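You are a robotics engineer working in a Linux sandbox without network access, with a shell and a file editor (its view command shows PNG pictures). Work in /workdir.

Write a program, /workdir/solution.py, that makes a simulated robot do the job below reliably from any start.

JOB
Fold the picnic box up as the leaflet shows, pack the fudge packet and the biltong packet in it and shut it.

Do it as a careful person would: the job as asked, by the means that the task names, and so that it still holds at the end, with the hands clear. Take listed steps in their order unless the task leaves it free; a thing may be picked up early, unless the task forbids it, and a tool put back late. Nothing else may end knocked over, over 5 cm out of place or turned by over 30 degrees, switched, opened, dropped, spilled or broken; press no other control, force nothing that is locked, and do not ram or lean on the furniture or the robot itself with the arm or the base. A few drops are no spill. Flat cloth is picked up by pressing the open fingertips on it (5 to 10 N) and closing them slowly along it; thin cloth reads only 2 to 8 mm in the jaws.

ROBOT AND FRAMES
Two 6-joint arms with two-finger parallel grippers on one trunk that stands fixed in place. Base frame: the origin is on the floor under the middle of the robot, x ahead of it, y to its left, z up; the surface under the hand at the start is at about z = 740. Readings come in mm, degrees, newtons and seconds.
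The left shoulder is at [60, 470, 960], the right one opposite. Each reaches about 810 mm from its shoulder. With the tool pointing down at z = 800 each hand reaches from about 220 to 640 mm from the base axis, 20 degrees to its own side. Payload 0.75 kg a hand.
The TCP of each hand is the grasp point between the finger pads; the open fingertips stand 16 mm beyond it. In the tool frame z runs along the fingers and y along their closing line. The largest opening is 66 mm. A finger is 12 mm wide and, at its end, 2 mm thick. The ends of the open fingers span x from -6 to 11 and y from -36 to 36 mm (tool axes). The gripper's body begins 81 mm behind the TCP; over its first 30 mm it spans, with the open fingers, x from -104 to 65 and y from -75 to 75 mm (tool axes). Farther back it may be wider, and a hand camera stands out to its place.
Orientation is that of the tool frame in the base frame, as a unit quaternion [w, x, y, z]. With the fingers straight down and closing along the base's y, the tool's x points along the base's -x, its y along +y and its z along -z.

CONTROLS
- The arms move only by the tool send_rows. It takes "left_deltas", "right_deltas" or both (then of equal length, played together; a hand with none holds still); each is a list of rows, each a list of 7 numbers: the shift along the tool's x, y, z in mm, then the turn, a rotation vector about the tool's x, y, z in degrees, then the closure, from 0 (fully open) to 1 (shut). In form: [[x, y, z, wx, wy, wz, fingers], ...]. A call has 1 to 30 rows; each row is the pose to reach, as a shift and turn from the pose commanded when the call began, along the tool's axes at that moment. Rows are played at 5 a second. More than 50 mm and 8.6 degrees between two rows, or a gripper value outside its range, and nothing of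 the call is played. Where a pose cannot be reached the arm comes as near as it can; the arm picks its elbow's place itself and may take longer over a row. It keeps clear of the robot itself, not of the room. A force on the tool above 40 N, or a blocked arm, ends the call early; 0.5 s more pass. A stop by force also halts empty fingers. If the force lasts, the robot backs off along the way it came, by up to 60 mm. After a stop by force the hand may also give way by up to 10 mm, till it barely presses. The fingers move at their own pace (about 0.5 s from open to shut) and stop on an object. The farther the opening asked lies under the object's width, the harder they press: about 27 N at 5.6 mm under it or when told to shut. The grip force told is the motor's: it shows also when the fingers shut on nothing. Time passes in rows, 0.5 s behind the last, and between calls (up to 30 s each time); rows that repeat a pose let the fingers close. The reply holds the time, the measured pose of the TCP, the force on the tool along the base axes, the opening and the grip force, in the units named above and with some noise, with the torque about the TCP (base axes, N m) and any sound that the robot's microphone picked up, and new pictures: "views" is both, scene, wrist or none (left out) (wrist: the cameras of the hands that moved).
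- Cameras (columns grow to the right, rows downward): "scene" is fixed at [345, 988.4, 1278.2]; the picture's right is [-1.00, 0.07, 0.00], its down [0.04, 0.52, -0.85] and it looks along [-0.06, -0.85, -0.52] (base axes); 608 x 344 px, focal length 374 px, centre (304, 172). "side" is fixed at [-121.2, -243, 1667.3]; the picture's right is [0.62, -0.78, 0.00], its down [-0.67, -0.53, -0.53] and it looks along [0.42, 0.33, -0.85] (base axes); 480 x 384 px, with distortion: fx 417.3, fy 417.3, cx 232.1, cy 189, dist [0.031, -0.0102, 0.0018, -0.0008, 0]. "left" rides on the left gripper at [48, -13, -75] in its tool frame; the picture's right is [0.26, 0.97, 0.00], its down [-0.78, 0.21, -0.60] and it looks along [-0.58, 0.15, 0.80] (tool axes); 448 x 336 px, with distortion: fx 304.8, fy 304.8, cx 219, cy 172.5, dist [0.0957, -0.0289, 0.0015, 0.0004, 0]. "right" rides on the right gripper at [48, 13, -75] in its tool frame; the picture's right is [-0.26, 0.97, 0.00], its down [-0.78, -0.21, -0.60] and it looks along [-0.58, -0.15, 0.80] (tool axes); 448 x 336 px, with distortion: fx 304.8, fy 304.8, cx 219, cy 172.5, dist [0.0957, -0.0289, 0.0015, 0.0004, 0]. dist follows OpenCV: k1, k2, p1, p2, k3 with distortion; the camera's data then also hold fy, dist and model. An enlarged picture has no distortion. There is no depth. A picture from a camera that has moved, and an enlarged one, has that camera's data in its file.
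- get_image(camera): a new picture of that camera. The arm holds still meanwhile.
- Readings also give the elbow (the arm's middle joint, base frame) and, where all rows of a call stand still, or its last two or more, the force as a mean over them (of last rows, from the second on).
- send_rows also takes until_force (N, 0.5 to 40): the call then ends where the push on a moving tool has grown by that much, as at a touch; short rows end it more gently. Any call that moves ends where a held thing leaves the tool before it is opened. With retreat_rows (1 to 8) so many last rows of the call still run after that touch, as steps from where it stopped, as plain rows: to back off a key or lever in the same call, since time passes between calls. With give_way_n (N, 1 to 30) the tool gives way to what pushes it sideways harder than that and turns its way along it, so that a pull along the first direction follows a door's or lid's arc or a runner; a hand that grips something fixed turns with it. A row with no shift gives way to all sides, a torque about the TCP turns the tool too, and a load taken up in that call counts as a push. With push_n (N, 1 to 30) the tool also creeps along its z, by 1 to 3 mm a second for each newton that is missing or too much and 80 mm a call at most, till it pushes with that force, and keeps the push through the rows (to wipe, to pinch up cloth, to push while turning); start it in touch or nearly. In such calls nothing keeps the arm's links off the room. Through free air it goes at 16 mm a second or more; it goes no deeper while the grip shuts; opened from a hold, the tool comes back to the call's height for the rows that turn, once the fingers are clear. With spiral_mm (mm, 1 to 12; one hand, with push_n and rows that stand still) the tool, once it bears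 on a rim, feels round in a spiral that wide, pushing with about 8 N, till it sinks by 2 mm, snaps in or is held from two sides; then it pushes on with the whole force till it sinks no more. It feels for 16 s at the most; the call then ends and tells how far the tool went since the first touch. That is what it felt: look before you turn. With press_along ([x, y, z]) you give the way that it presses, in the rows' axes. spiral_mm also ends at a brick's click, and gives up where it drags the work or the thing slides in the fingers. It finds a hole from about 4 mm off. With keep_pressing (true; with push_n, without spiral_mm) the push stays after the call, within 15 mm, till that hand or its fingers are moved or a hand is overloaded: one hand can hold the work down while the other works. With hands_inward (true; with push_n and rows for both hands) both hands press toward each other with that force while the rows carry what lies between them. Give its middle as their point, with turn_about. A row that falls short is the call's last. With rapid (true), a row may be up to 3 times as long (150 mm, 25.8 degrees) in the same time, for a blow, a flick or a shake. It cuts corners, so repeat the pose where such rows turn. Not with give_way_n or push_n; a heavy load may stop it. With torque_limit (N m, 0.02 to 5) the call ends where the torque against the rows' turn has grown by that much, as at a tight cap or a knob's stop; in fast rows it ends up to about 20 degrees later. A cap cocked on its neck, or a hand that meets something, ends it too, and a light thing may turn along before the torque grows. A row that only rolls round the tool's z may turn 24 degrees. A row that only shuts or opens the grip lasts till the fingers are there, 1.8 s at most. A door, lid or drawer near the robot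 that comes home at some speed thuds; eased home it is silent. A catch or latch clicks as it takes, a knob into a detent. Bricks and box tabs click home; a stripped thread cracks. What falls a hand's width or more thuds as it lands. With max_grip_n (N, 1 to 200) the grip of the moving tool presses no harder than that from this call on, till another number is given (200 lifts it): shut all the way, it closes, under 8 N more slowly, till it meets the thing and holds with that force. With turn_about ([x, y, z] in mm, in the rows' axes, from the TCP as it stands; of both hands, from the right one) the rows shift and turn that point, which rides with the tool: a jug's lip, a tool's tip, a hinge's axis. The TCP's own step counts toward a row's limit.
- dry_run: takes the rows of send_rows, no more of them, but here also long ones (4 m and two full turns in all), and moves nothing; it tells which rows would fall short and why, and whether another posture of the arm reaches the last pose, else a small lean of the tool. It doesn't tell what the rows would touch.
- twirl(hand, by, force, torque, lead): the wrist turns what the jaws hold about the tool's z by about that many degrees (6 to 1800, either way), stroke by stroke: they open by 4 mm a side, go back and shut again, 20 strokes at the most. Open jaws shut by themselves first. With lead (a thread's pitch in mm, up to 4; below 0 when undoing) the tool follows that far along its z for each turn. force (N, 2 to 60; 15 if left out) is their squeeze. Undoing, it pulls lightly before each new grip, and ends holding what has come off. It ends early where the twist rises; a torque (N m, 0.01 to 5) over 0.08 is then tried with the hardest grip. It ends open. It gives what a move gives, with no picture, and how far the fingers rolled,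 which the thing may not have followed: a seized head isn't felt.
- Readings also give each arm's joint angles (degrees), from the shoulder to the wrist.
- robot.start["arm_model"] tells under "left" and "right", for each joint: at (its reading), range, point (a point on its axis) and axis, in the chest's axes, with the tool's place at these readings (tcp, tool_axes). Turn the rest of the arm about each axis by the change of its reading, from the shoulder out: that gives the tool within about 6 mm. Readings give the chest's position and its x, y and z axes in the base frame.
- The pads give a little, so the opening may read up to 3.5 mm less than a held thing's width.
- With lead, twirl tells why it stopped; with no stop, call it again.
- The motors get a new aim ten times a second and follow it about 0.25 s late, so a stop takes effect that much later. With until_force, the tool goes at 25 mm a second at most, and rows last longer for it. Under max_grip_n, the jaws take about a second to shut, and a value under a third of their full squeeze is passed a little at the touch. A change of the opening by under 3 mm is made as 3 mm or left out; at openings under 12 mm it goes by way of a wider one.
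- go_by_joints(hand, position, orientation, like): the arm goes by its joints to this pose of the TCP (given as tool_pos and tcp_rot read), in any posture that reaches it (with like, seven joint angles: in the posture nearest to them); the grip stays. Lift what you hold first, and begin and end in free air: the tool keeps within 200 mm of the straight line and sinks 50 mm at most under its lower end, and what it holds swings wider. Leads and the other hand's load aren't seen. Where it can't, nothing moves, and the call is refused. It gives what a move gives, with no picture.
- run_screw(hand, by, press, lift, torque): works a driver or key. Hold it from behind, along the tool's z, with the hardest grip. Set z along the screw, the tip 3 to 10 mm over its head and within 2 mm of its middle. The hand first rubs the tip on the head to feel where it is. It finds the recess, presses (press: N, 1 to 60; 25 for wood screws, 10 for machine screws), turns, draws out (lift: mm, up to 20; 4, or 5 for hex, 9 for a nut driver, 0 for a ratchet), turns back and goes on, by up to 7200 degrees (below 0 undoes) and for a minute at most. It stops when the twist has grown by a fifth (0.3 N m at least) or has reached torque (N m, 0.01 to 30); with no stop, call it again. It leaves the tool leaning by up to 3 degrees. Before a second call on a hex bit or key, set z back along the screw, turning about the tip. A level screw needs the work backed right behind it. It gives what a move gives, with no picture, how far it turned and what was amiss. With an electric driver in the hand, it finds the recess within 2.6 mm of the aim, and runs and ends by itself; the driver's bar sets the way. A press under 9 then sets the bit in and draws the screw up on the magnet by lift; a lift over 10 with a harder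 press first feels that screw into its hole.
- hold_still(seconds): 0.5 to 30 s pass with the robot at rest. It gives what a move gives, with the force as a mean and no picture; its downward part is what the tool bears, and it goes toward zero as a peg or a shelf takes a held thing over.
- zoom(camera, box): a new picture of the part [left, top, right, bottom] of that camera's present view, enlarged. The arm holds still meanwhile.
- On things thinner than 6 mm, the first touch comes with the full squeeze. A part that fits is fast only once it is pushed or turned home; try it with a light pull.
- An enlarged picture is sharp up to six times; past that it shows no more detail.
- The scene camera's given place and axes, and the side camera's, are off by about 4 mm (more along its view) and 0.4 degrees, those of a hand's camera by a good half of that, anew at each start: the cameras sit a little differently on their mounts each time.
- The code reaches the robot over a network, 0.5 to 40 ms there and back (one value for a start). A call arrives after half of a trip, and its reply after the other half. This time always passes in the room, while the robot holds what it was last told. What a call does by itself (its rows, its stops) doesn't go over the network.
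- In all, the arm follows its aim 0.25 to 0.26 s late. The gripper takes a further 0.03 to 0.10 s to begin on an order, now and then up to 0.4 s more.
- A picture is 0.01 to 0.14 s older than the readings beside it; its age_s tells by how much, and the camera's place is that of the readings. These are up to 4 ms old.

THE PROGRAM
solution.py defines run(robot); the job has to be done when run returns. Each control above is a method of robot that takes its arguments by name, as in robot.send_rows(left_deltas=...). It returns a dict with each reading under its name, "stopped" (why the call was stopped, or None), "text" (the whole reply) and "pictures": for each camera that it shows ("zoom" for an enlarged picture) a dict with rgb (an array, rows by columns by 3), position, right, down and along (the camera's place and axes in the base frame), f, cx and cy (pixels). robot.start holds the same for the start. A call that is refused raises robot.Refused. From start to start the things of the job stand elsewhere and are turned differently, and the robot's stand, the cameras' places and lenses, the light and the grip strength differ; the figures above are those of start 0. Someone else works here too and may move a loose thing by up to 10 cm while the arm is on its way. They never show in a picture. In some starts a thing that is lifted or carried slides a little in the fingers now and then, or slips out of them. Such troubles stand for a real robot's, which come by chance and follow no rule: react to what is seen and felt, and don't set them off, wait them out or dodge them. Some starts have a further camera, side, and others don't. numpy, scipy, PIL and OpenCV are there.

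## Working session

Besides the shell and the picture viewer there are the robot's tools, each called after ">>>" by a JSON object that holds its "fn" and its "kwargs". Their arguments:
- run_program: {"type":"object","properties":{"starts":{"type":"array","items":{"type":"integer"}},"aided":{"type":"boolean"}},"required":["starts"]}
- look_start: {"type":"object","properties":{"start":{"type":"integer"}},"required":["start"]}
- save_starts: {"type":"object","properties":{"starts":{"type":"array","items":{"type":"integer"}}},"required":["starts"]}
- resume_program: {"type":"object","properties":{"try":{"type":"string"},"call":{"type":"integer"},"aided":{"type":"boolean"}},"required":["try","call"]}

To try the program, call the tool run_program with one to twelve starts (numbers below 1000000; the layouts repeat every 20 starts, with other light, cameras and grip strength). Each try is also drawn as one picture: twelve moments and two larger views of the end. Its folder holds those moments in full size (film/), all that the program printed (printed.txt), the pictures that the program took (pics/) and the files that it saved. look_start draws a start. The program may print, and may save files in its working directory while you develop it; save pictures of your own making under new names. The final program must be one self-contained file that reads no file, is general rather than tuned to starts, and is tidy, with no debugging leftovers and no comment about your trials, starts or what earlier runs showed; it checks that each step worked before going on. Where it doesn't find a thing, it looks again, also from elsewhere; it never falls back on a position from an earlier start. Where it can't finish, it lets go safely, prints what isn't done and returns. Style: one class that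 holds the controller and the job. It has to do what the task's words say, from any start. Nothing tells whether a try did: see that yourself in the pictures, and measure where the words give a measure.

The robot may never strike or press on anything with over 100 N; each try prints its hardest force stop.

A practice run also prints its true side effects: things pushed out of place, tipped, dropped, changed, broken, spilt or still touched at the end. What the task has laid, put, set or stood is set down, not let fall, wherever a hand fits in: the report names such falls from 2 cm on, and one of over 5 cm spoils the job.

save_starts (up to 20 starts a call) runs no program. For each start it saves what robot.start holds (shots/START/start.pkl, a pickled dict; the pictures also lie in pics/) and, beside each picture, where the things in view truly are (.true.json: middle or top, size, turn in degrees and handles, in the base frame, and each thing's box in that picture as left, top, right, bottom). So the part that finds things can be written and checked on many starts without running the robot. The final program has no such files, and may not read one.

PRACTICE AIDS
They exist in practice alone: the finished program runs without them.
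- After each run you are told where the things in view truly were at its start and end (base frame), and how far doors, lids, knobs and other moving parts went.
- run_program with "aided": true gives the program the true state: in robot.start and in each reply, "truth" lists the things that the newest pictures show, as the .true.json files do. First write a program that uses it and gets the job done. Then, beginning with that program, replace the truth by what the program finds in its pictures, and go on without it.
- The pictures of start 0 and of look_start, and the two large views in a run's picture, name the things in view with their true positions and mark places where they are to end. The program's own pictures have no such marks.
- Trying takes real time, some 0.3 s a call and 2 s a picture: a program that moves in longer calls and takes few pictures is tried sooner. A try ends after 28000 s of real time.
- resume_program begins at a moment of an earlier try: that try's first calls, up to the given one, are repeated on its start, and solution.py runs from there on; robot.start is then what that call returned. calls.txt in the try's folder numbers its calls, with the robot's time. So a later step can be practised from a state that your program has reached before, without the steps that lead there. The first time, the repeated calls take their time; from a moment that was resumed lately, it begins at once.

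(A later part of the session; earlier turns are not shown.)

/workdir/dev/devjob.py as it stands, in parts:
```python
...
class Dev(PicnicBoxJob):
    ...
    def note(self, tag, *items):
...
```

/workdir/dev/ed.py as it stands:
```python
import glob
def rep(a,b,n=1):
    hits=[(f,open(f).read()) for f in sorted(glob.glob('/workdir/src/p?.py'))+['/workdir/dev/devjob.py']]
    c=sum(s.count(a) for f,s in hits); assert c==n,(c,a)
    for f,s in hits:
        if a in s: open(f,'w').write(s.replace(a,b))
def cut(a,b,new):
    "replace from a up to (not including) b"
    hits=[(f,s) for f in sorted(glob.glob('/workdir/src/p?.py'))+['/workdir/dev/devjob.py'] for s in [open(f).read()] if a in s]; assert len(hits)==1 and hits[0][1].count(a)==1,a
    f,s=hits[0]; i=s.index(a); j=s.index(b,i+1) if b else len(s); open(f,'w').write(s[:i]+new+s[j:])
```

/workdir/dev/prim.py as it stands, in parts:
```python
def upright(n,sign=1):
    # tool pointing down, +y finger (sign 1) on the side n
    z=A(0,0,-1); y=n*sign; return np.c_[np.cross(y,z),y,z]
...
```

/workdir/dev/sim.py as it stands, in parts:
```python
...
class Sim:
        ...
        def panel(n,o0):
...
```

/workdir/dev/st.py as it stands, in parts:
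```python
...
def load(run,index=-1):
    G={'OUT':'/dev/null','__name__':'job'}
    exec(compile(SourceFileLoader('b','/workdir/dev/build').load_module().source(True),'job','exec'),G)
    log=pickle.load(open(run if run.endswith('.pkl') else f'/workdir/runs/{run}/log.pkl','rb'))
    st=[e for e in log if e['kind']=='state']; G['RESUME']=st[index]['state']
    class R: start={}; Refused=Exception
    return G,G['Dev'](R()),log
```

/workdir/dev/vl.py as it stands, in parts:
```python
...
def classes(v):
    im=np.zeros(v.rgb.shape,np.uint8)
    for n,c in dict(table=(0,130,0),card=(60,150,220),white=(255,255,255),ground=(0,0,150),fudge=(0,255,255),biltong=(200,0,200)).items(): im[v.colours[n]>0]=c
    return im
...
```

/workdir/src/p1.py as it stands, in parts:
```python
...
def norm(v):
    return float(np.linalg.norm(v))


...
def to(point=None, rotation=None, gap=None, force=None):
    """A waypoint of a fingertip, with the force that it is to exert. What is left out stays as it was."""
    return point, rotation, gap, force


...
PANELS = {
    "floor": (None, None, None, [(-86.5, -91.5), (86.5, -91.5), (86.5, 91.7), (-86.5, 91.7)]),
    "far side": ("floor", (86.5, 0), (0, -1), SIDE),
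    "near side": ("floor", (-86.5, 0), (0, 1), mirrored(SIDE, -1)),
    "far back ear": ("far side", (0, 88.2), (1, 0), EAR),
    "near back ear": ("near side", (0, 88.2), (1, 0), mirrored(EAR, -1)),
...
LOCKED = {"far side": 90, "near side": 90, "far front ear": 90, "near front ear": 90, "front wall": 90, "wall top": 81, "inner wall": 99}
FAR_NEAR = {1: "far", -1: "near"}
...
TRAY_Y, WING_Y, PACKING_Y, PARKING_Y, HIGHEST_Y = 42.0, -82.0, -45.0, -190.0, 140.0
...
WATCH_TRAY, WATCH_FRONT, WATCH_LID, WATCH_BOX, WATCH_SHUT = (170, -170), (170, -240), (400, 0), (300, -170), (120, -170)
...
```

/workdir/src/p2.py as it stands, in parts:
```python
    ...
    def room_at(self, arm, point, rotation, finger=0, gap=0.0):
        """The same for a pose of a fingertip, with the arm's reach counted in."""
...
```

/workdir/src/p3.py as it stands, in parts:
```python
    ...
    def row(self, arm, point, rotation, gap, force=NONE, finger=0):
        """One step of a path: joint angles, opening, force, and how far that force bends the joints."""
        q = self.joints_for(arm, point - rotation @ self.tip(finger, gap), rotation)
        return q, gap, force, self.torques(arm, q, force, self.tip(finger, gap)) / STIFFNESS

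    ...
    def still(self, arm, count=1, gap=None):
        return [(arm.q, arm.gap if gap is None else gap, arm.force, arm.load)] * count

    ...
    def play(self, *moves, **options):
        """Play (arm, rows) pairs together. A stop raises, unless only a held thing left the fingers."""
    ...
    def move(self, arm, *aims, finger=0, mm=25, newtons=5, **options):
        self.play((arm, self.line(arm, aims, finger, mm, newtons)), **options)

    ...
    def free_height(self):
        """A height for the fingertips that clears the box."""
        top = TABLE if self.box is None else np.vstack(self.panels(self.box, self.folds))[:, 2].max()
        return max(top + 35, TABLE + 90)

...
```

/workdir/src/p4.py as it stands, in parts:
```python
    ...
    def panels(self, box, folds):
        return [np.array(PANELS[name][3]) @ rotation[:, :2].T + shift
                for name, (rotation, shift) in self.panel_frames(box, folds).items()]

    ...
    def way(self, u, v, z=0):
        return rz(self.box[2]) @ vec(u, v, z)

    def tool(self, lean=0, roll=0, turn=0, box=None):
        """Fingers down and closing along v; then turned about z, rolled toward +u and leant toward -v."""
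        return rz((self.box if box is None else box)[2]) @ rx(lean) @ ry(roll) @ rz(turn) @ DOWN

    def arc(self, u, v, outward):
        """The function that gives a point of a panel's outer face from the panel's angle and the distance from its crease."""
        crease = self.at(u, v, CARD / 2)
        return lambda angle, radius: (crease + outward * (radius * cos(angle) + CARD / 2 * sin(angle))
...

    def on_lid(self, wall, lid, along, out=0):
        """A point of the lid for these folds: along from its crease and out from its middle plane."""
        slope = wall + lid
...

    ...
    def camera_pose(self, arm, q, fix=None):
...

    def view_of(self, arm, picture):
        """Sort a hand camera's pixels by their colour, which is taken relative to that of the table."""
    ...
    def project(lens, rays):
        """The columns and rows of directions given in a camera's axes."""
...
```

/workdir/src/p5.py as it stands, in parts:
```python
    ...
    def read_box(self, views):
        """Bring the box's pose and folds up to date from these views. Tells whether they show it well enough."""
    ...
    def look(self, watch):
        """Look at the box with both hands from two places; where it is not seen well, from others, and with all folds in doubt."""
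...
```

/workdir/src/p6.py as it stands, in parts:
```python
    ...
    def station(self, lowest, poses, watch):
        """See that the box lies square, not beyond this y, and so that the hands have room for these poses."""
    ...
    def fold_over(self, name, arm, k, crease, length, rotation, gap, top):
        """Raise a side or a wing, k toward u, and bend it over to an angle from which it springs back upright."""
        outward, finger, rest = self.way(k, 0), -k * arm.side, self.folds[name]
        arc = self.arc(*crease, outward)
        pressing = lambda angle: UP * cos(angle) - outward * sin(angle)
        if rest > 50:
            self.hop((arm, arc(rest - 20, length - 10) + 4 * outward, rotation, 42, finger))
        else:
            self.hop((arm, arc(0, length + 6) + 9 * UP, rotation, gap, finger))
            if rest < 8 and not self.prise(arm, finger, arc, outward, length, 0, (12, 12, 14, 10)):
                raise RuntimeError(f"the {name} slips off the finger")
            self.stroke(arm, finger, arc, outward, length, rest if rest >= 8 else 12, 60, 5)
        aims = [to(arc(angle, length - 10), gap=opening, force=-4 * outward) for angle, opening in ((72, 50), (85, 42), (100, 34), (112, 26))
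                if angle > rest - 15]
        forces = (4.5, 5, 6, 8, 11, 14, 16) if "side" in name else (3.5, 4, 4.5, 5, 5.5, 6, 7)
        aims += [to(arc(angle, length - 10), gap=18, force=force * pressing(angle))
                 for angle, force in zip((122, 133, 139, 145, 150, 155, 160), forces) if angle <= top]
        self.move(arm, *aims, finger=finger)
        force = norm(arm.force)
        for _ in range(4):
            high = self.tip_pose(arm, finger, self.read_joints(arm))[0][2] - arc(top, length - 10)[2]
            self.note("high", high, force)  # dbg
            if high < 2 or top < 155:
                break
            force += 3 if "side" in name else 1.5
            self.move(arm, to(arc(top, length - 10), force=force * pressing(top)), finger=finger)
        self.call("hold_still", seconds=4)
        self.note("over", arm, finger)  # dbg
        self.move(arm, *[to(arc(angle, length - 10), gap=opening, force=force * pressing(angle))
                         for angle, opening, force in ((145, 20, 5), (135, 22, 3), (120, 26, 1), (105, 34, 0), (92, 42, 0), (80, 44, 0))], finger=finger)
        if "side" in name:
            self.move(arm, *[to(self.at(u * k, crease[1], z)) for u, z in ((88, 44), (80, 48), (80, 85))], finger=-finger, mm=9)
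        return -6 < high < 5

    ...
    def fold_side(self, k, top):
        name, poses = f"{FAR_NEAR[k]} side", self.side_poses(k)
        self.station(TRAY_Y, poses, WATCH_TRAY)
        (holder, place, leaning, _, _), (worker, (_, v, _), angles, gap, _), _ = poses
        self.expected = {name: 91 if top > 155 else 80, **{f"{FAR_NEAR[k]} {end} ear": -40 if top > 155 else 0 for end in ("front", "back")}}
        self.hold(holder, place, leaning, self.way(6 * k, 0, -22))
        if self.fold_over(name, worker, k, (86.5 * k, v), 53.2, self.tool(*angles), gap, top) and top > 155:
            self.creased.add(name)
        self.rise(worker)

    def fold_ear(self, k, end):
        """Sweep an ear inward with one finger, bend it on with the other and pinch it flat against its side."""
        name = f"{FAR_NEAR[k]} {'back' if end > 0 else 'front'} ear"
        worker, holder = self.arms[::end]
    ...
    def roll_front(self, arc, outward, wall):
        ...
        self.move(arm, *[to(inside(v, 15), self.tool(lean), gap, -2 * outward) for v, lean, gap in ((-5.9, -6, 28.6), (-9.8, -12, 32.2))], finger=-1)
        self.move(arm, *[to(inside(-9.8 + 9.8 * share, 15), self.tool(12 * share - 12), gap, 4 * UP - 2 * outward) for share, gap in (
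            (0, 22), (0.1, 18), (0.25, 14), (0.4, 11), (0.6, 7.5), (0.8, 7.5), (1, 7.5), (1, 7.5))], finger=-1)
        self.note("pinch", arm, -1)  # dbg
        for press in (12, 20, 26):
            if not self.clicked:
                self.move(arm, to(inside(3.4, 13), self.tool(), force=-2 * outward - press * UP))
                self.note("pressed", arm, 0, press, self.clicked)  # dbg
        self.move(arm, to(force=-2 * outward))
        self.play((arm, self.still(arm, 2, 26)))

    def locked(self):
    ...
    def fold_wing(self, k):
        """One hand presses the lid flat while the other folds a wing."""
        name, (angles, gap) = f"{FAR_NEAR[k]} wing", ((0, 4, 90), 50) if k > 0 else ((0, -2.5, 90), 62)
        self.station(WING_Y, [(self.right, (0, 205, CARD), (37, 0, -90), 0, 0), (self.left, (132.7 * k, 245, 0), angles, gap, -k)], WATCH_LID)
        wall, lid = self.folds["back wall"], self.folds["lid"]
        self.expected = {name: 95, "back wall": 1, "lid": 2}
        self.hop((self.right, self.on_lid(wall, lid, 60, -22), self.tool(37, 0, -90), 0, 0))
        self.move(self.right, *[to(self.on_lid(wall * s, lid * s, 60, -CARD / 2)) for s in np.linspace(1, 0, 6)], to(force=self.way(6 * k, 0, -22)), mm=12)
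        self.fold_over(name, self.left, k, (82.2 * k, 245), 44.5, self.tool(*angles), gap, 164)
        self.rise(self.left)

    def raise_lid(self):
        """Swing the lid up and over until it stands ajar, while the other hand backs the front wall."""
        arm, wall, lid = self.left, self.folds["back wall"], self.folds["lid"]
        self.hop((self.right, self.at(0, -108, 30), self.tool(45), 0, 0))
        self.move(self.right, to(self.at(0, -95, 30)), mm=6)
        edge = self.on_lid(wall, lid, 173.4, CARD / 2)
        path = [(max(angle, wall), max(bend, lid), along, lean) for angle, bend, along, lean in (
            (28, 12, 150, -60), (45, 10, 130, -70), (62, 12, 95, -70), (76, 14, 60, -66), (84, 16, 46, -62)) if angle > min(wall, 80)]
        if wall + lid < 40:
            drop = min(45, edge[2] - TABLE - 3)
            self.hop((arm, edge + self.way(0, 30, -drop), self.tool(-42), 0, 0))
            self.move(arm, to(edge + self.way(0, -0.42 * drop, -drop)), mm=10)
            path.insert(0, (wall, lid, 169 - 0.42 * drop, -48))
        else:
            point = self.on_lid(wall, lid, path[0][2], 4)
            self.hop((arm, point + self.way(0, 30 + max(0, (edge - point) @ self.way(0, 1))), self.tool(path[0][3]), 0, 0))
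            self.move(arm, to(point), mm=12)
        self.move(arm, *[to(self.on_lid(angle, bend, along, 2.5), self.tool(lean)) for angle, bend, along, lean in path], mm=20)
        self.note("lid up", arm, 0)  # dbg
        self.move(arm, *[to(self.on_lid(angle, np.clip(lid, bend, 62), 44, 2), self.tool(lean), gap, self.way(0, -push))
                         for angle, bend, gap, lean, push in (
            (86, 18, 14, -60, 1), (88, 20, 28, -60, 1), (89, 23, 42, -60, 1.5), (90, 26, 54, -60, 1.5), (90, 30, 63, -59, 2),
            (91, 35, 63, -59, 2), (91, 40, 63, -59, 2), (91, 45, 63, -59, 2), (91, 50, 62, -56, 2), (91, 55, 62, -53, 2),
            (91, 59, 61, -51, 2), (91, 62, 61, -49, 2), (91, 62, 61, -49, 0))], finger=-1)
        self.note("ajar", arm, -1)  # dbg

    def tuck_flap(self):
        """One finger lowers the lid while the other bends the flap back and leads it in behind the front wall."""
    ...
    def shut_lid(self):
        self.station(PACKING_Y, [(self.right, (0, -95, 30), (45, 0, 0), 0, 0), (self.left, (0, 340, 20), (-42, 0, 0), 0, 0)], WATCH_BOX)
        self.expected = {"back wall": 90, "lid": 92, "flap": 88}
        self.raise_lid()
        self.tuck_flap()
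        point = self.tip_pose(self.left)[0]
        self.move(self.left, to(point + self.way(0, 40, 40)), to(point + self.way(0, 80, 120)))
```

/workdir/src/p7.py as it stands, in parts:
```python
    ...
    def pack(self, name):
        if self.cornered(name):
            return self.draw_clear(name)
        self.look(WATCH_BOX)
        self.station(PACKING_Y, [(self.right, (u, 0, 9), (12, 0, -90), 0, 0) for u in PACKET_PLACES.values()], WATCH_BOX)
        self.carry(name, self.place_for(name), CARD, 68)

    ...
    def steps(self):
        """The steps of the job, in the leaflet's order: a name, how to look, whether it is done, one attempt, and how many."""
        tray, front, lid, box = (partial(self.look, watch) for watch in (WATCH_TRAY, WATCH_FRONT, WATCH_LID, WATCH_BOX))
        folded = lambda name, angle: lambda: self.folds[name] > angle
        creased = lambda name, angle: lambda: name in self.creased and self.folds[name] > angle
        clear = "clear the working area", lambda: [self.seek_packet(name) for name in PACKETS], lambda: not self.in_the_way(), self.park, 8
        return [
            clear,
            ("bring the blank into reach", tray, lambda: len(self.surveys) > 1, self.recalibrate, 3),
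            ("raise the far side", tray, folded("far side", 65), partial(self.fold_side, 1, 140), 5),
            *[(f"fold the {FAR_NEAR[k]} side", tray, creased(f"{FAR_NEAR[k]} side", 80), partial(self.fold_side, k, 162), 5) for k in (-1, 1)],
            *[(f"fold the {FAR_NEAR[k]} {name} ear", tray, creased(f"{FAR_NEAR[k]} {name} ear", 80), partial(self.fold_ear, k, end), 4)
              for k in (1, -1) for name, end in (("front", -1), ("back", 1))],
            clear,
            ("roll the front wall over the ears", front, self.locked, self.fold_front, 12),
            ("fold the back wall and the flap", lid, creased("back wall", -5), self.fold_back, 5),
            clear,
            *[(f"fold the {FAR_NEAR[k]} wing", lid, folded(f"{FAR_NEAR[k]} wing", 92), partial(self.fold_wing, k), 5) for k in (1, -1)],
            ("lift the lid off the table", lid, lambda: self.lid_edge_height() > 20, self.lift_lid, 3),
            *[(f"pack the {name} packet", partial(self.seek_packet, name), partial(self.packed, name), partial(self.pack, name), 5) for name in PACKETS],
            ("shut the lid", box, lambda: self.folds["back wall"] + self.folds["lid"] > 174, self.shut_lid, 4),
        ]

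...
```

```bash
cd /workdir; cat > /tmp/e5.py <<'EOF'
import sys; sys.path.insert(0,'/workdir/dev')
from ed import *
rep('''        """Raise a side or a wing, k toward u, and bend it over to an angle from which it springs back upright."""
        outward, finger, rest = self.way(k, 0), -k * arm.side, self.folds[name]
''','''        """Raise a side or a wing, k toward u, and bend it to an angle from which it springs back upright. Tells whether it got there."""
        outward, finger, rest = self.way(k, 0), -k * arm.side, self.folds[name]
        self.expected[name] = max(rest, 8)
''')
rep('''        self.note("over", arm, finger)  # dbg
''','''        self.note("over", arm, finger)  # dbg
        if high > -6:
            self.expected[name] = 79 if top < 155 else 91 if "side" in name else 95
''')
rep('''        self.expected = {name: 91 if top > 155 else 80, **{f"{FAR_NEAR[k]} {end} ear": -40 if top > 155 else 0 for end in ("front", "back")}}
''','')
rep('''        if self.fold_over(name, worker, k, (86.5 * k, v), 53.2, self.tool(*angles), gap, top) and top > 155:
            self.creased.add(name)
''','''        try:
            if self.fold_over(name, worker, k, (86.5 * k, v), 53.2, self.tool(*angles), gap, top) and top > 155:
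                self.creased.add(name)
        finally:
            if self.expected.get(name, 0) > 85:
                self.expected |= {f"{FAR_NEAR[k]} {end} ear": -40 for end in ("front", "back")}
''')
rep('''        self.expected = {name: 95, "back wall": 1, "lid": 2}
''','''        self.expected = {"back wall": 9, "lid": 7}
''')
rep('''        self.move(arm, to(force=-2 * outward))
        self.play((arm, self.still(arm, 2, 26)))
''','''        if self.clicked:
            self.folds, self.expected = self.folds | LOCKED, {}
        self.move(arm, to(force=-2 * outward))
        self.play((arm, self.still(arm, 2, 26)))
''')
EOF
grep -n "over L\| over R" runs/055_start{2,5,13}/out.txt | cut -c1-250 | head -8; grep -h "STOP" -B3 -A4 runs/055_start*/out.txt | cut -c1-200 | head -60
```

```text
runs/055_start2/out.txt:54:[90] t=171 over L + [33.6 48.8 32.4] - [52.0 48.8 31.0] err [-2.2 -1.5 0.2] F [4.5 -0.9 5.6] gap 18.5 gf 1.4 | fs:138 fbe:-8 ffe:-8 [0.8 -0.2 -0.1]
runs/055_start2/out.txt:123:[224] t=369 over R + [-25.9 -63.1 17.3] - [-45.1 -61.8 16.6] err [0.9 -2.4 0.5] F [-12.9 -7.8 24.0] gap 19.3 gf 4.4 | fs:79 ns:162 nbe:-79 nfe:-79 [-0.4 -0.6 -0.1]
runs/055_start2/out.txt:131:[240] t=398 over L + [24.2 48.1 16.3] - [43.2 48.0 14.8] err [-2.6 -1.4 -1.2] F [8.3 -1.0 19.2] gap 19.0 gf 3.4 | fs:161 ns:89 fbe:-79 nbe:-43 ffe:-79 nfe:-43 [0.8 0.4 0.4]
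runs/055_start2/out.txt:302:[553] t=948 over L + [29.2 239.5 14.1] - [47.3 239.5 12.7] err [-4.0 -1.3 -1.8] F [3.1 -0.3 3.6] gap 18.2 gf 0.8 | fs:91 ns:91 fbe:92 nbe:92 ffe:90 nfe:90 fw:90 wt:80 iw:99 bw:11 l:3 fwg:160 fl:64 [-2.4 4.4 -0.3]
runs/055_start2/out.txt:332:[603] t=1032 over L + [-46.1 247.2 12.6] - [-27.9 247.2 13.4] err [3.9 2.3 -1.9] F [-3.1 1.9 3.6] gap 18.2 gf 0.5 | fs:91 ns:91 fbe:92 nbe:92 ffe:90 nfe:90 fw:90 wt:81 iw:98 bw:10 l:3 fwg:93 nwg:161 fl:64 [0.2 0.2 0.1]
runs/055_start5/out.txt:57:[96] t=170 over L + [33.1 45.6 32.1] - [51.6 45.3 30.7] err [-5.0 -2.6 -0.1] F [6.0 -2.0 5.0] gap 18.6 gf 1.7 | fs:140 fbe:-10 ffe:-10 [-1.0 1.5 0.6]
runs/055_start5/out.txt:126:[232] t=367 over R + [-29.6 -63.1 15.9] - [-49.2 -61.9 15.1] err [-2.2 -1.6 -1.0] F [-11.3 -5.1 23.5] gap 19.7 gf 5.8 | fs:80 ns:161 nbe:-79 nfe:-79 [0.2 0.5 0.1]
runs/055_start5/out.txt:144:[264] t=419 over L + [20.9 46.4 17.7] - [40.0 46.1 16.3] err [-6.8 -3.3 0.3] F [6.7 -1.6 21.2] gap 19.2 gf 2.2 | fs:162 ns:88 fbe:-79 nbe:-43 ffe:-79 nfe:-43 [-0.2 0.4 0.3]
[309] look ok [310.6 116.5 -1.6] err [-0.1 0.4 -0.1] nbe:-3 ffe:5 | true fs:92 ns:87 fbe:-43 nbe:-43 ffe:93 nfe:-42
[310] t=599 missing 0.0
[311] t=600 missing 0.0
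[324] STOP stopped in row 5 (right hand): the force on the tool passed its limit at 40 N (the readings are from after the stop); the commanded pose is now the measured one
[325] t=620 TROUBLE stopped in row 5 (right hand): the force on the tool passed its limit at 40 N (the readings are from after the stop); the commanded pose is now the measured one | fs:90 ns:87 fbe:1
      moved picnic box [314.0, 116.0, 744.0] 0.0 -> [322.0, 112.0, 743.0] -1.0 tilt 1
[335] t=637 fit 0 ([319.9 110.6 -0.9] 189 0.0 [0.3 0.3 0.1])
[335] look ok [319.9 110.6 -0.9] err [0.3 0.5 -0.0] fbe:7 ffe:6 | true fs:87 ns:87 fbe:92 nbe:-43 ffe:92 nfe:-42
--
[224] look ok [426.0 44.0 -1.3] err [-1.0 -1.2 0.0] fbe:-3 ffe:-3 | true fs:90 ns:88 fbe:101 nbe:-43 ffe:101 nfe:101
[225] t=409 missing 0.0
[226] t=410 missing 0.0
[235] STOP stopped in row 5 (right hand): the force on the tool passed its limit at 40 N (the readings are from after the stop); the commanded pose is now the measured one
[236] t=427 TROUBLE stopped in row 5 (right hand): the force on the tool passed its limit at 40 N (the readings are from after the stop); the commanded pose is now the measured one | fs:90 ns:88 fbe:1
[246] t=444 fit 0 ([419.7 40.0 -2.5] 191 0.0 [0.2 0.2 0.1])
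[246] look ok [419.7 40.0 -2.5] err [-0.4 -0.3 -0.3] fbe:-3 nbe:7 ffe:-3 | true fs:90 ns:88 fbe:101 nbe:92 ffe:101 nfe:101
[247] t=448 missing 0.0
--
[144] t=256 released | fs:78 ns:20 [-0.5 -0.3 0.4]
[146] t=259 engaged R + [-68.6 -68.8 3.9] - [-134.3 -63.6 1.0] err [4.4 -4.9 -1.1] F [-9.9 -7.5 2.0] gap 66.0 gf 0.4
[147] t=261 stroke 12 60 5 R + [-41.5 -70.8 36.7] - [-107.2 -64.8 33.7] err [7.0 -5.9 -4.1] F [-6.2 -4.4 -0.8] gap 66.0 gf 0.6 | fs:78 ns:66 [-0.5 -0.3 0.4]
[148] STOP stopped in row 11 (right hand): the force on the tool passed its limit at 40 N (the readings are from after the stop); the commanded pose is now the measured one
[149] t=264 TROUBLE stopped in row 11 (right hand): the force on the tool passed its limit at 40 N (the readings are from after the stop); the commanded pose is now the measured one | fs:78 ns:147 nbe
      moved picnic box [396.0, 78.0, 741.0] 4.0 -> [428.0, 91.0, 742.0] 10.0 tilt 0
[159] t=277 fit 0 ([408.4 93.8 7.2] 79 882.0 [0.4 0.5 0.1])
[159] t=277 fit 24 ([422.9 97.2 10.6] 173 0.0 [0.2 0.3 0.1])
--
[373] t=675 roll R + [-1.5 -58.1 79.6] - [-1.7 -102.3 42.5] err [-2.9 -0.7 -0.8] F [-3.4 -5.6 3.0] gap 57.7 gf 0.0 | fs:89 ns:89 fbe:101 nbe:101 ffe:101 nfe:101 fw:91 wt:42 iw:13 [-0.4 -1.0 -0.5]
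[374] t=676 roll R + [-1.3 -47.9 54.2] - [-1.5 -98.3 25.6] err [-2.6 -2.1 -1.0] F [-3.1 -4.6 5.7] gap 58.0 gf 0.2 | fs:89 ns:89 fbe:101 nbe:101 ffe:101 nfe:101 fw:91 wt:82 iw:12 [-0.4 -1.0 -0.5]
[375] t=677 roll R + [-0.6 -52.0 30.5] - [-0.8 -92.5 17.7] err [-2.0 0.3 0.1] F [-1.9 -3.6 5.5] gap 42.5 gf 1.6 | fs:91 ns:91 fbe:101 nbe:101 ffe:94 nfe:94 fw:91 wt:98 iw:29 [-0.4 -1.0 -0.5]
[376] STOP stopped in row 4 (right hand): the held thing left the tool; the commanded pose is now the measured one
[377] t=680 roll R + [-0.9 -65.6 16.8] - [-0.8 -92.0 16.3] err [-1.9 0.2 -0.1] F [-1.9 -6.6 -3.2] gap 26.4 gf 4.1 | fs:91 ns:91 fbe:101 nbe:101 ffe:92 nfe:92 fw:90 wt:98 iw:57 [-0.4 -1.0 -0.5]
[380] t=683 pinch R + [0.0 -82.8 23.6] - [-0.0 -91.5 23.5] err [1.8 0.6 7.1] F [1.2 1.0 -4.3] gap 8.7 gf 13.1 | fs:91 ns:91 fbe:101 nbe:101 ffe:90 nfe:90 fw:90 wt:70 iw:110 [1.6 0.0 0.2]
[381] heard click, click
[381] t=685 pressed 12 True R + [-0.3 -82.2 22.0] - [-0.4 -91.2 21.9] err [1.9 1.4 7.5] F [-0.5 -4.5 16.8] gap 9.0 gf 13.8 | fs:91 ns:91 fbe:101 nbe:101 ffe:90 nfe:90 fw:90 wt:80 iw:100 [1.6 0.0 0.5]
--
[269] t=475 real=1560 STEP fold the near back ear | fs:90 ns:88 fbe:101 nbe:-43 ffe:98 nfe:101 [0.5 -0.4 0.1]
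[270] t=478 missing 0.0
[271] t=480 missing 0.0
[282] STOP stopped in row 5 (right hand): the force on the tool passed its limit at 40 N (the readings are from after the stop); the commanded pose is now the measured one
[283] t=503 TROUBLE stopped in row 5 (right hand): the force on the tool passed its limit at 40 N (the readings are from after the stop); the commanded pose is now the measured one | fs:90 ns:90 fbe:1
[293] t=515 fit 0 ([362.6 70.6 -0.5] 185 0.0 [0.2 0.2 0.1])
[293] look ok [362.6 70.6 -0.5] err [-0.1 -0.4 0.1] fbe:-3 | true fs:90 ns:88 fbe:101 nbe:100 ffe:98 nfe:101
[294] t=519 missing 0.0
--
[370] t=665 up R + [-3.8 -95.2 92.2] - [-3.8 -130.6 56.8] err [-2.9 0.3 -0.8] F [-3.1 -3.4 1.8] gap 50.1 gf 0.1 | fs:90 ns:88 fbe:101 nbe:101 ffe:98 nfe:101 fw:86 wt:5 iw:4 [0.9 -0.6 -0.0]
[371] t=667 roll R + [-4.6 -56.3 79.6] - [-4.5 -101.2 42.0] err [-3.7 1.1 -1.0] F [-4.4 -5.4 4.1] gap 58.6 gf 0.5 | fs:90 ns:88 fbe:101 nbe:101 ffe:100 nfe:101 fw:91 wt:42 iw:13 [0.9 -0.6 -0.0]
[372] t=668 roll R + [-4.1 -46.7 53.3] - [-4.5 -97.8 24.6] err [-3.6 -0.9 -1.8] F [-2.9 -5.5 4.8] gap 58.6 gf 0.1 | fs:90 ns:88 fbe:101 nbe:101 ffe:100 nfe:101 fw:91 wt:82 iw:12 [0.9 -0.6 -0.0]
[373] STOP stopped in row 3 (right hand): the held thing left the tool; the commanded pose is now the measured one
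[374] t=671 roll R + [-3.4 -50.9 29.4] - [-3.4 -91.9 16.7] err [-2.6 1.6 -0.8] F [-0.3 -1.7 0.8] gap 42.9 gf 0.3 | fs:91 ns:91 fbe:101 nbe:101 ffe:94 nfe:94 fw:91 wt:97 iw:31 [0.9 -0.6 -0.0]
[375] STOP stopped in row 4 (right hand): the held thing left the tool; the commanded pose is now the measured one
[376] t=674 roll R + [-1.9 -64.3 23.6] - [-2.1 -92.1 22.8] err [0.2 3.3 6.4] F [-2.7 -8.1 -0.6] gap 27.8 gf 3.8 | fs:91 ns:91 fbe:101 nbe:101 ffe:92 nfe:92 fw:90 wt:97 iw:52 [1.9 1.4 0.3]
[379] t=678 pinch R + [-2.9 -79.2 26.2] - [-3.1 -91.5 26.1] err [0.7 3.9 9.7] F [0.6 0.0 -2.1] gap 12.3 gf 10.3 | fs:91 ns:91 fbe:101 nbe:101 ffe:92 nfe:92 fw:90 wt:70 iw:103 [2.9 1.4 0.6]
[380] heard click, click
[380] t=680 pressed 12 True R + [-2.3 -82.3 22.5] - [-2.5 -91.1 22.4] err [1.3 2.9 8.1] F [0.3 -3.3 17.2] gap 8.8 gf 14.3 | fs:91 ns:91 fbe:101 nbe:101 ffe:90 nfe:90 fw:90 wt:80 iw:100 [2.9 1.4 0.6]
--
[154] t=278 missing 0.0
[160] t=288 engaged R + [-72.0 -67.8 3.0] - [-137.9 -62.6 0.1] err [2.7 -3.4 -1.2] F [-8.4 -3.6 2.0] gap 66.1 gf 1.0
[161] t=290 stroke 11.1 60 5 R + [-48.8 -67.1 36.9] - [-114.7 -61.9 33.9] err [1.3 -2.7 -3.8] F [-10.2 -5.7 2.6] gap 66.1 gf 0.3 | fs:80 ns:58 [1.6 -0.4 0.0]
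[162] STOP stopped in row 11 (right hand): the force on the tool passed its limit at 40 N (the readings are from after the stop); the commanded pose is now the measured one
```

```bash
cd /workdir; cat > /tmp/e5.py <<'EOF'
import sys; sys.path.insert(0,'/workdir/dev')
from ed import *
rep('''        """Raise a side or a wing, k toward u, and bend it over to an angle from which it springs back upright."""
        outward, finger, rest = self.way(k, 0), -k * arm.side, self.folds[name]
''','''        """Raise a side or a wing, k toward u, and bend it to an angle from which it springs back upright. Tells whether it got there."""
        outward, finger, rest = self.way(k, 0), -k * arm.side, self.folds[name]
        self.expected[name] = max(rest, 8)
''')
rep('''        self.move(arm, *aims, finger=finger)
        force = norm(arm.force)
''','''        ears = {key: -40 for key, panel in PANELS.items() if panel[0] == name and top > 155}
        self.expected |= {name: 79 if top < 155 else 91 if ears else 95, **ears}
        self.move(arm, *aims, finger=finger, newtons=2)
        force = norm(arm.force)
''')
rep('''            self.move(arm, to(arc(top, length - 10), force=force * pressing(top)), finger=finger)
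''','''            self.move(arm, to(arc(top, length - 10), force=force * pressing(top)), finger=finger, newtons=1.6)
        if high < -6:
            self.expected |= {name: 18, **dict.fromkeys(ears, 0)}
''')
rep('''        self.expected = {name: 91 if top > 155 else 80, **{f"{FAR_NEAR[k]} {end} ear": -40 if top > 155 else 0 for end in ("front", "back")}}
''','')
rep('''        self.expected = {name: 95, "back wall": 1, "lid": 2}
''','''        self.expected = {"back wall": 10, "lid": 7}
''')
rep('''        self.move(arm, to(force=-2 * outward))
        self.play((arm, self.still(arm, 2, 26)))
''','''        if self.clicked:
            self.folds, self.expected = self.folds | LOCKED, {}
        self.move(arm, to(force=-2 * outward))
        self.play((arm, self.still(arm, 2, 26)))
''')
rep('''        self.station(PACKING_Y, [(self.right, (0, -95, 30)''','''        self.look(WATCH_BOX)
        self.station(PACKING_Y, [(self.right, (0, -95, 30)''')
rep('''        self.expected = {"back wall": 90, "lid": 92, "flap": 88}
        self.raise_lid()
        self.tuck_flap()
''','''        self.raise_lid()
        self.tuck_flap()
        self.expected = {"back wall": 89, "lid": 91, "flap": 88}
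''')
rep('''        self.move(arm, *[to(self.on_lid(angle, bend, along, 2.5), self.tool(lean))''','''        self.folds |= {"back wall": 80, "lid": 20}
        self.expected = {"back wall": 20, "lid": 20, "flap": 65}
        self.move(arm, *[to(self.on_lid(angle, bend, along, 2.5), self.tool(lean))''')
rep('''        tray, front, lid, box = (partial(self.look, watch) for watch in (WATCH_TRAY, WATCH_FRONT, WATCH_LID, WATCH_BOX))''','''        tray, front, lid, box = (partial(self.look, watch) for watch in (WATCH_TRAY, WATCH_FRONT, WATCH_LID, WATCH_SHUT))''')
EOF
python3 /tmp/e5.py; cat > dev/syn.py <<'EOF'
#!/usr/bin/env python3
# synthetic observability test of look()
import sys; sys.path.insert(0,'/workdir/dev')
from vl import *
def make(run):
    G,J,log=st.load(run,3); J.truth={}; J.note=lambda *a: None; lens={e['arm']:e['lens'] for e in log if e['kind']=='view'}; B=G['PicnicBoxJob']; S=NS(box=None,folds=None,n=0,room=99,ims=[])
    rng=np.random.default_rng(1)
    def snap(*poses):
        out=[]; S.n+=1
        for arm,p,R in poses:
            p=p.copy(); p[2]=max(p[2],J.free_height()); q=J.row(arm,p,R,66.)[0]; S.room=min(S.room,J.room_at(arm,p,R)); L=lens[arm.name]; eye,axes=J.camera_pose(arm,q); eye=eye+rng.normal(0,.6,3); axes=axes@G['rot'](rng.normal(0,.1,3))
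            im=np.full((336,448,3),(110,60,25),np.uint8)
            def poly(P,c):
                P=np.concatenate([np.linspace(a,b,30) for a,b in zip(P,np.roll(P,-1,0))]); r=(P-eye)@axes; r=r[r[:,2]>20]
                if len(r)>2: cv2.fillPoly(im,[np.round(np.stack(J.project(L,r),1)*8).astype(np.int32)],c,cv2.LINE_AA,3)
            poly(np.array([(J.edge_x,J.end_y,740),(900,J.end_y,740),(900,700,740),(J.edge_x,700,740.)]),(140,170,145))
            poly(np.array([(J.leaflet_x,-300,740),(J.leaflet_x+98,-300,1010),(J.leaflet_x+98,400,1010),(J.leaflet_x,400,740.)]),(235,235,235))
            for P in J.panels(S.box,S.folds):
                n=np.cross(P[1]-P[0],P[2]-P[1]); n*=1.4/np.linalg.norm(n); poly(P+n,(215,180,140)); poly(P-n,(215,180,140))
            J.read_joints=lambda a,q=q:q; arm.green=None if 0 else arm.green; v=B.view_of(J,arm,dict(L,rgb=im)); out.append(v); S.ims.append(classes(NS(rgb=im,colours=v.colours)))
        return out
    J.snap=snap; J.read_box=lambda v: B.read_box(J,v)
    return G,J,S,B
def trial(G,J,S,B,watch,box,old,exp,true,off=(0,0,0)):
    f=dict.fromkeys(J.folds,0.); J.folds=f|old; J.expected=dict(exp); S.folds=f|old|true; S.box=np.array(box,float); J.box=S.box+off; J.watched=None; S.n=0; S.room=99; S.ims=[]
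    try: B.look(J,G[watch]); ok='ok'
    except RuntimeError as e: ok=str(e)
    d={n:J.folds[n]-S.folds[n] for n in f}; e=J.box-S.box
    if ok!='ok' or S.n>2 or S.room<3 or max(map(abs,d.values()))>7 or abs(e).max()>2.5: print(watch[6:],box,off if any(off) else '',ok,'snaps',S.n,'room',round(S.room),'err',e,G['angles']({n:x for n,x in d.items() if abs(x)>5}),'| true',G['angles'](true),flush=True)
def cases(G):
    sides={'far side':90,'near side':89}; ears={f'{a} {b} ear':-43 for a in('far','near') for b in('front','back')}; done={k:100 for k in ears}; lock=done|G['LOCKED']; lid=lock|{'back wall':11,'lid':9,'flap':65}; wings=lid|{'far wing':95,'near wing':95}
    C=[('WATCH_TRAY',{},{'far side':8},{'far side':a}) for a in (0,18)]+[('WATCH_TRAY',{},{'far side':79},{'far side':a}) for a in (18,50,80)]
    C+=[('WATCH_TRAY',{'far side':79},{'near side':8},{'near side':a}) for a in (0,18,45)]+[('WATCH_TRAY',{'far side':79},{'near side':91,'near front ear':-40,'near back ear':-40},{'near side':a,'near front ear':b,'near back ear':b}) for a,b in ((18,0),(80,-10),(90,-43))]
    C+=[('WATCH_TRAY',sides|ears,{k:98},{k:a}) for k in ears for a in (-43,10,55,100)]
    C+=[('WATCH_FRONT',sides|done,{'front wall':5},{'front wall':a}) for a in (0,11)]+[('WATCH_FRONT',sides|done|{'front wall':11},{'front wall':30,'wall top':2,'inner wall':1},{'front wall':a}) for a in (10,30)]
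    C+=[('WATCH_FRONT',sides|done|{'front wall':30},{'front wall':90,'wall top':82,'inner wall':98},dict(zip(('front wall','wall top','inner wall'),a))) for a in ((30,2,0),(40,20,10),(45,35,40),(88,75,90))]+[('WATCH_FRONT',lock,{},{})]
    C+=[('WATCH_LID',lock,{'back wall':11,'lid':10,'flap':65},dict(zip(('back wall','lid','flap'),a))) for a in ((0,0,0),(2,4,0),(13,10,3),(13,10,65))]
    C+=[('WATCH_LID',lid,{'back wall':10,'lid':7,k:e},{k:a}) for k in('far wing','near wing') for e,a in ((8,0),(8,18),(95,20),(95,80),(95,88),(95,95))]
    C+=[('WATCH_SHUT',wings|{'back wall':80,'lid':20},{'back wall':89,'lid':91,'flap':88},dict(zip(('back wall','lid','flap'),a))) for a in ((89,91,88),(88,82,88),(85,72,70),(80,55,70),(20,25,70),(45,45,70))]+[('WATCH_SHUT',wings,{},{}),('WATCH_BOX',wings,{},{})]
    return C
def job(a):
    run,xs=a; G,J,S,B=make(run); print(run,J.leaflet_x,J.edge_x)
    for i,(w,old,exp,true) in enumerate(cases(G)):
        y=-80 if w=='WATCH_LID' else -45 if w in('WATCH_SHUT','WATCH_BOX') else 60
        if len(sys.argv)>1 and sys.argv[1]=='moved':
            if i%4==0:
                for off in ((0,90,0),(0,-90,10),(50,60,-15)): trial(G,J,S,B,w,(xs[0],y,2),old|true,{},{},off)
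        else: trial(G,J,S,B,w,(xs[i%len(xs)],y,2),old,exp,true,(1.5,-2,.5)) if 0 else trial(G,J,S,B,w,(xs[i%len(xs)],y,2),old,exp,true)
if __name__=='__main__':
    from multiprocessing import Pool
    Pool(2).map(job,[('055_start8',(330,300,355)),('055_start17',(400,355,430))])
EOF
chmod +x dev/syn.py; time dev/syn.py
```

```text
055_start8 483.0 139.0
TRAY (300, 60, 2)  ok snaps 2 room 28 err [ 0.2 -0.9 -0.4] fs:-9 | true fs:18
055_start17 625.0 264.0
TRAY (355, 60, 2)  ok snaps 2 room 33 err [ 1.9 -0.3 -0.2] fs:-11 | true fs:18
TRAY (355, 60, 2)  ok snaps 2 room 34 err [-0.6 -1.3 -0.3] fs:16 | true fs:18
TRAY (430, 60, 2)  ok snaps 2 room 40 err [-0.7 -1.2 -0.2] fs:12 | true fs:18
TRAY (400, 60, 2)  ok snaps 2 room 37 err [-0.5 -0.4 -0.2] ns:-11 | true ns:18
TRAY (300, 60, 2)  ok snaps 2 room 28 err [ 0.4 -0.5 -0.1] ns:-26 | true ns:45
TRAY (355, 60, 2)  ok snaps 2 room 33 err [ 0.5 -0.6 -0.1] ns:-37 | true ns:45
TRAY (355, 60, 2)  ok snaps 2 room 34 err [-0.7 -0.3 -0.3] nbe:-27 nfe:-15 | true ns:18
TRAY (430, 60, 2)  ok snaps 2 room 40 err [-0.9  0.  -0.2] nbe:-16 nfe:-15 | true ns:18
TRAY (355, 60, 2)  ok snaps 2 room 33 err [ 0.8 -1.3 -0.3] nfe:8 | true ns:90 nfe:-43 nbe:-43
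TRAY (355, 60, 2)  ok snaps 2 room 34 err [-0.1 -1.2 -0.2] ffe:141 | true ffe:-43
TRAY (430, 60, 2)  ok snaps 2 room 40 err [-0.3 -1.  -0.2] ffe:141 | true ffe:-43
TRAY (330, 60, 2)  ok snaps 2 room 31 err [-0.6 -1.2 -0.4] ffe:88 | true ffe:10
TRAY (400, 60, 2)  ok snaps 2 room 37 err [-0.7 -1.  -0.4] ffe:88 | true ffe:10
TRAY (300, 60, 2)  ok snaps 2 room 28 err [ 0.1 -0.4 -0. ] ffe:43 | true ffe:55
TRAY (355, 60, 2)  ok snaps 2 room 33 err [ 0.4 -0.2 -0.1] ffe:43 | true ffe:55
TRAY (300, 60, 2)  ok snaps 2 room 28 err [-0.1 -1.7 -0.3] fbe:87 | true fbe:10
TRAY (355, 60, 2)  ok snaps 2 room 34 err [-0.7 -0.2 -0.2] fbe:43 | true fbe:55
TRAY (355, 60, 2)  ok snaps 2 room 33 err [ 0.3 -1.9 -0.4] fbe:87 | true fbe:10
TRAY (430, 60, 2)  ok snaps 2 room 40 err [-1.2 -0.1 -0.1] fbe:42 | true fbe:55
TRAY (355, 60, 2)  ok snaps 2 room 34 err [ 0.2 -2.  -0.4] nfe:87 | true nfe:10
TRAY (355, 60, 2)  ok snaps 2 room 33 err [-0.2 -0.9 -0.5] nfe:141 | true nfe:-43
TRAY (330, 60, 2)  ok snaps 2 room 31 err [ 1.  -1.2 -0.1] nfe:43 | true nfe:55
TRAY (430, 60, 2)  ok snaps 2 room 40 err [ 0.  -1.7 -0.3] nfe:87 | true nfe:10
TRAY (400, 60, 2)  ok snaps 2 room 37 err [ 0.7 -1.1 -0.1] nfe:43 | true nfe:55
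TRAY (300, 60, 2)  ok snaps 2 room 28 err [-0.6 -0.8 -0.3] nbe:42 | true nbe:55
TRAY (355, 60, 2)  ok snaps 2 room 33 err [-0.1 -1.  -0.3] nbe:43 | true nbe:55
FRONT (355, 60, 2)  ok snaps 2 room 41 err [1.5 0.3 0.2] wt:60 iw:85 | true fw:40 wt:20 iw:10
FRONT (355, 60, 2)  ok snaps 2 room 40 err [ 0.4 -1.3  0.1] fw:-26 iw:46 | true fw:30 wt:2
FRONT (330, 60, 2)  ok snaps 2 room 39 err [ 0.5 -1.3  0.1] wt:-19 iw:41 | true fw:45 wt:35 iw:40
FRONT (300, 60, 2)  ok snaps 2 room 37 err [ 0.3 -1.  -0.1] wt:7 iw:8 | true fw:88 wt:75 iw:90
FRONT (430, 60, 2)  ok snaps 2 room 46 err [0.  1.1 0. ] wt:58 iw:83 | true fw:40 wt:20 iw:10
FRONT (400, 60, 2)  ok snaps 2 room 43 err [-0.5 -0.9 -0.1] wt:-22 iw:48 | true fw:45 wt:35 iw:40
FRONT (355, 60, 2)  ok snaps 2 room 40 err [ 2.7 -0.8  0.3] wt:7 iw:8 | true fw:88 wt:75 iw:90
LID (300, -80, 2)  ok snaps 2 room 26 err [-0.2  2.8 -0.2]  | true fwg:80
LID (330, -80, 2)  ok snaps 2 room 29 err [-0.   2.9 -0.2]  | true fwg:95
LID (355, -80, 2)  ok snaps 2 room 31 err [ 5.5  3.3 -0.1] fwg:12 | true fwg:80
LID (400, -80, 2)  ok snaps 2 room 35 err [-0.9  2.6 -0.1] fwg:-6 | true fwg:95
LID (355, -80, 2)  ok snaps 2 room 31 err [1.  0.7 0.1] nwg:8 | true 
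SHUT (300, -45, 2)  ok snaps 2 room 32 err [3.7 0.6 0.1] ns:-7 | true bw:89 l:91 fl:88
LID (355, -80, 2)  ok snaps 2 room 31 err [ 0.2  3.4 -0.4] nwg:15 | true nwg:80
SHUT (355, -45, 2)  ok snaps 2 room 37 err [ 1.4 -1.3 -0.1] fw:-9 bw:-8 l:6 | true bw:88 l:82 fl:88
SHUT (355, -45, 2)  ok snaps 2 room 33 err [3.8 0.9 0.2]  | true bw:89 l:91 fl:88
SHUT (330, -45, 2)  ok snaps 2 room 35 err [ 0.8 -2.8 -0.1] bw:-8 l:6 | true bw:85 l:72 fl:70
SHUT (430, -45, 2)  ok snaps 2 room 40 err [ 0.3 -0.5 -0. ] fw:-10 l:9 | true bw:88 l:82 fl:88
SHUT (400, -45, 2)  ok snaps 2 room 37 err [-0.   1.5  0.6] fl:18 | true bw:85 l:72 fl:70
SHUT (355, -45, 2)  ok snaps 2 room 37 err [ 1.6 -1.8  0.1] bw:-16 l:21 fl:18 | true bw:20 l:25 fl:70
SHUT (355, -45, 2)  ok snaps 2 room 33 err [ 1.8 -0.3  0.2] fl:20 | true bw:80 l:55 fl:70
SHUT (430, -45, 2)  ok snaps 2 room 40 err [ 0.1 -1.4  0. ] bw:-6 l:10 fl:18 | true bw:20 l:25 fl:70
SHUT (400, -45, 2)  ok snaps 2 room 37 err [ 0.1 -3.4 -0.1] bw:-6 l:6 | true bw:45 l:45 fl:70
SHUT (330, -45, 2)  ok snaps 3 room 35 err [-1.4 -2.7 -0. ] bw:-6 l:6 fl:16 | true bw:45 l:45 fl:70
SHUT (300, -45, 2)  ok snaps 2 room 25 err [ 2.8 -2.2 -0. ] ns:-5 | true 
real	0m55.739s
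user	1m48.507s
sys	0m0.194s
```

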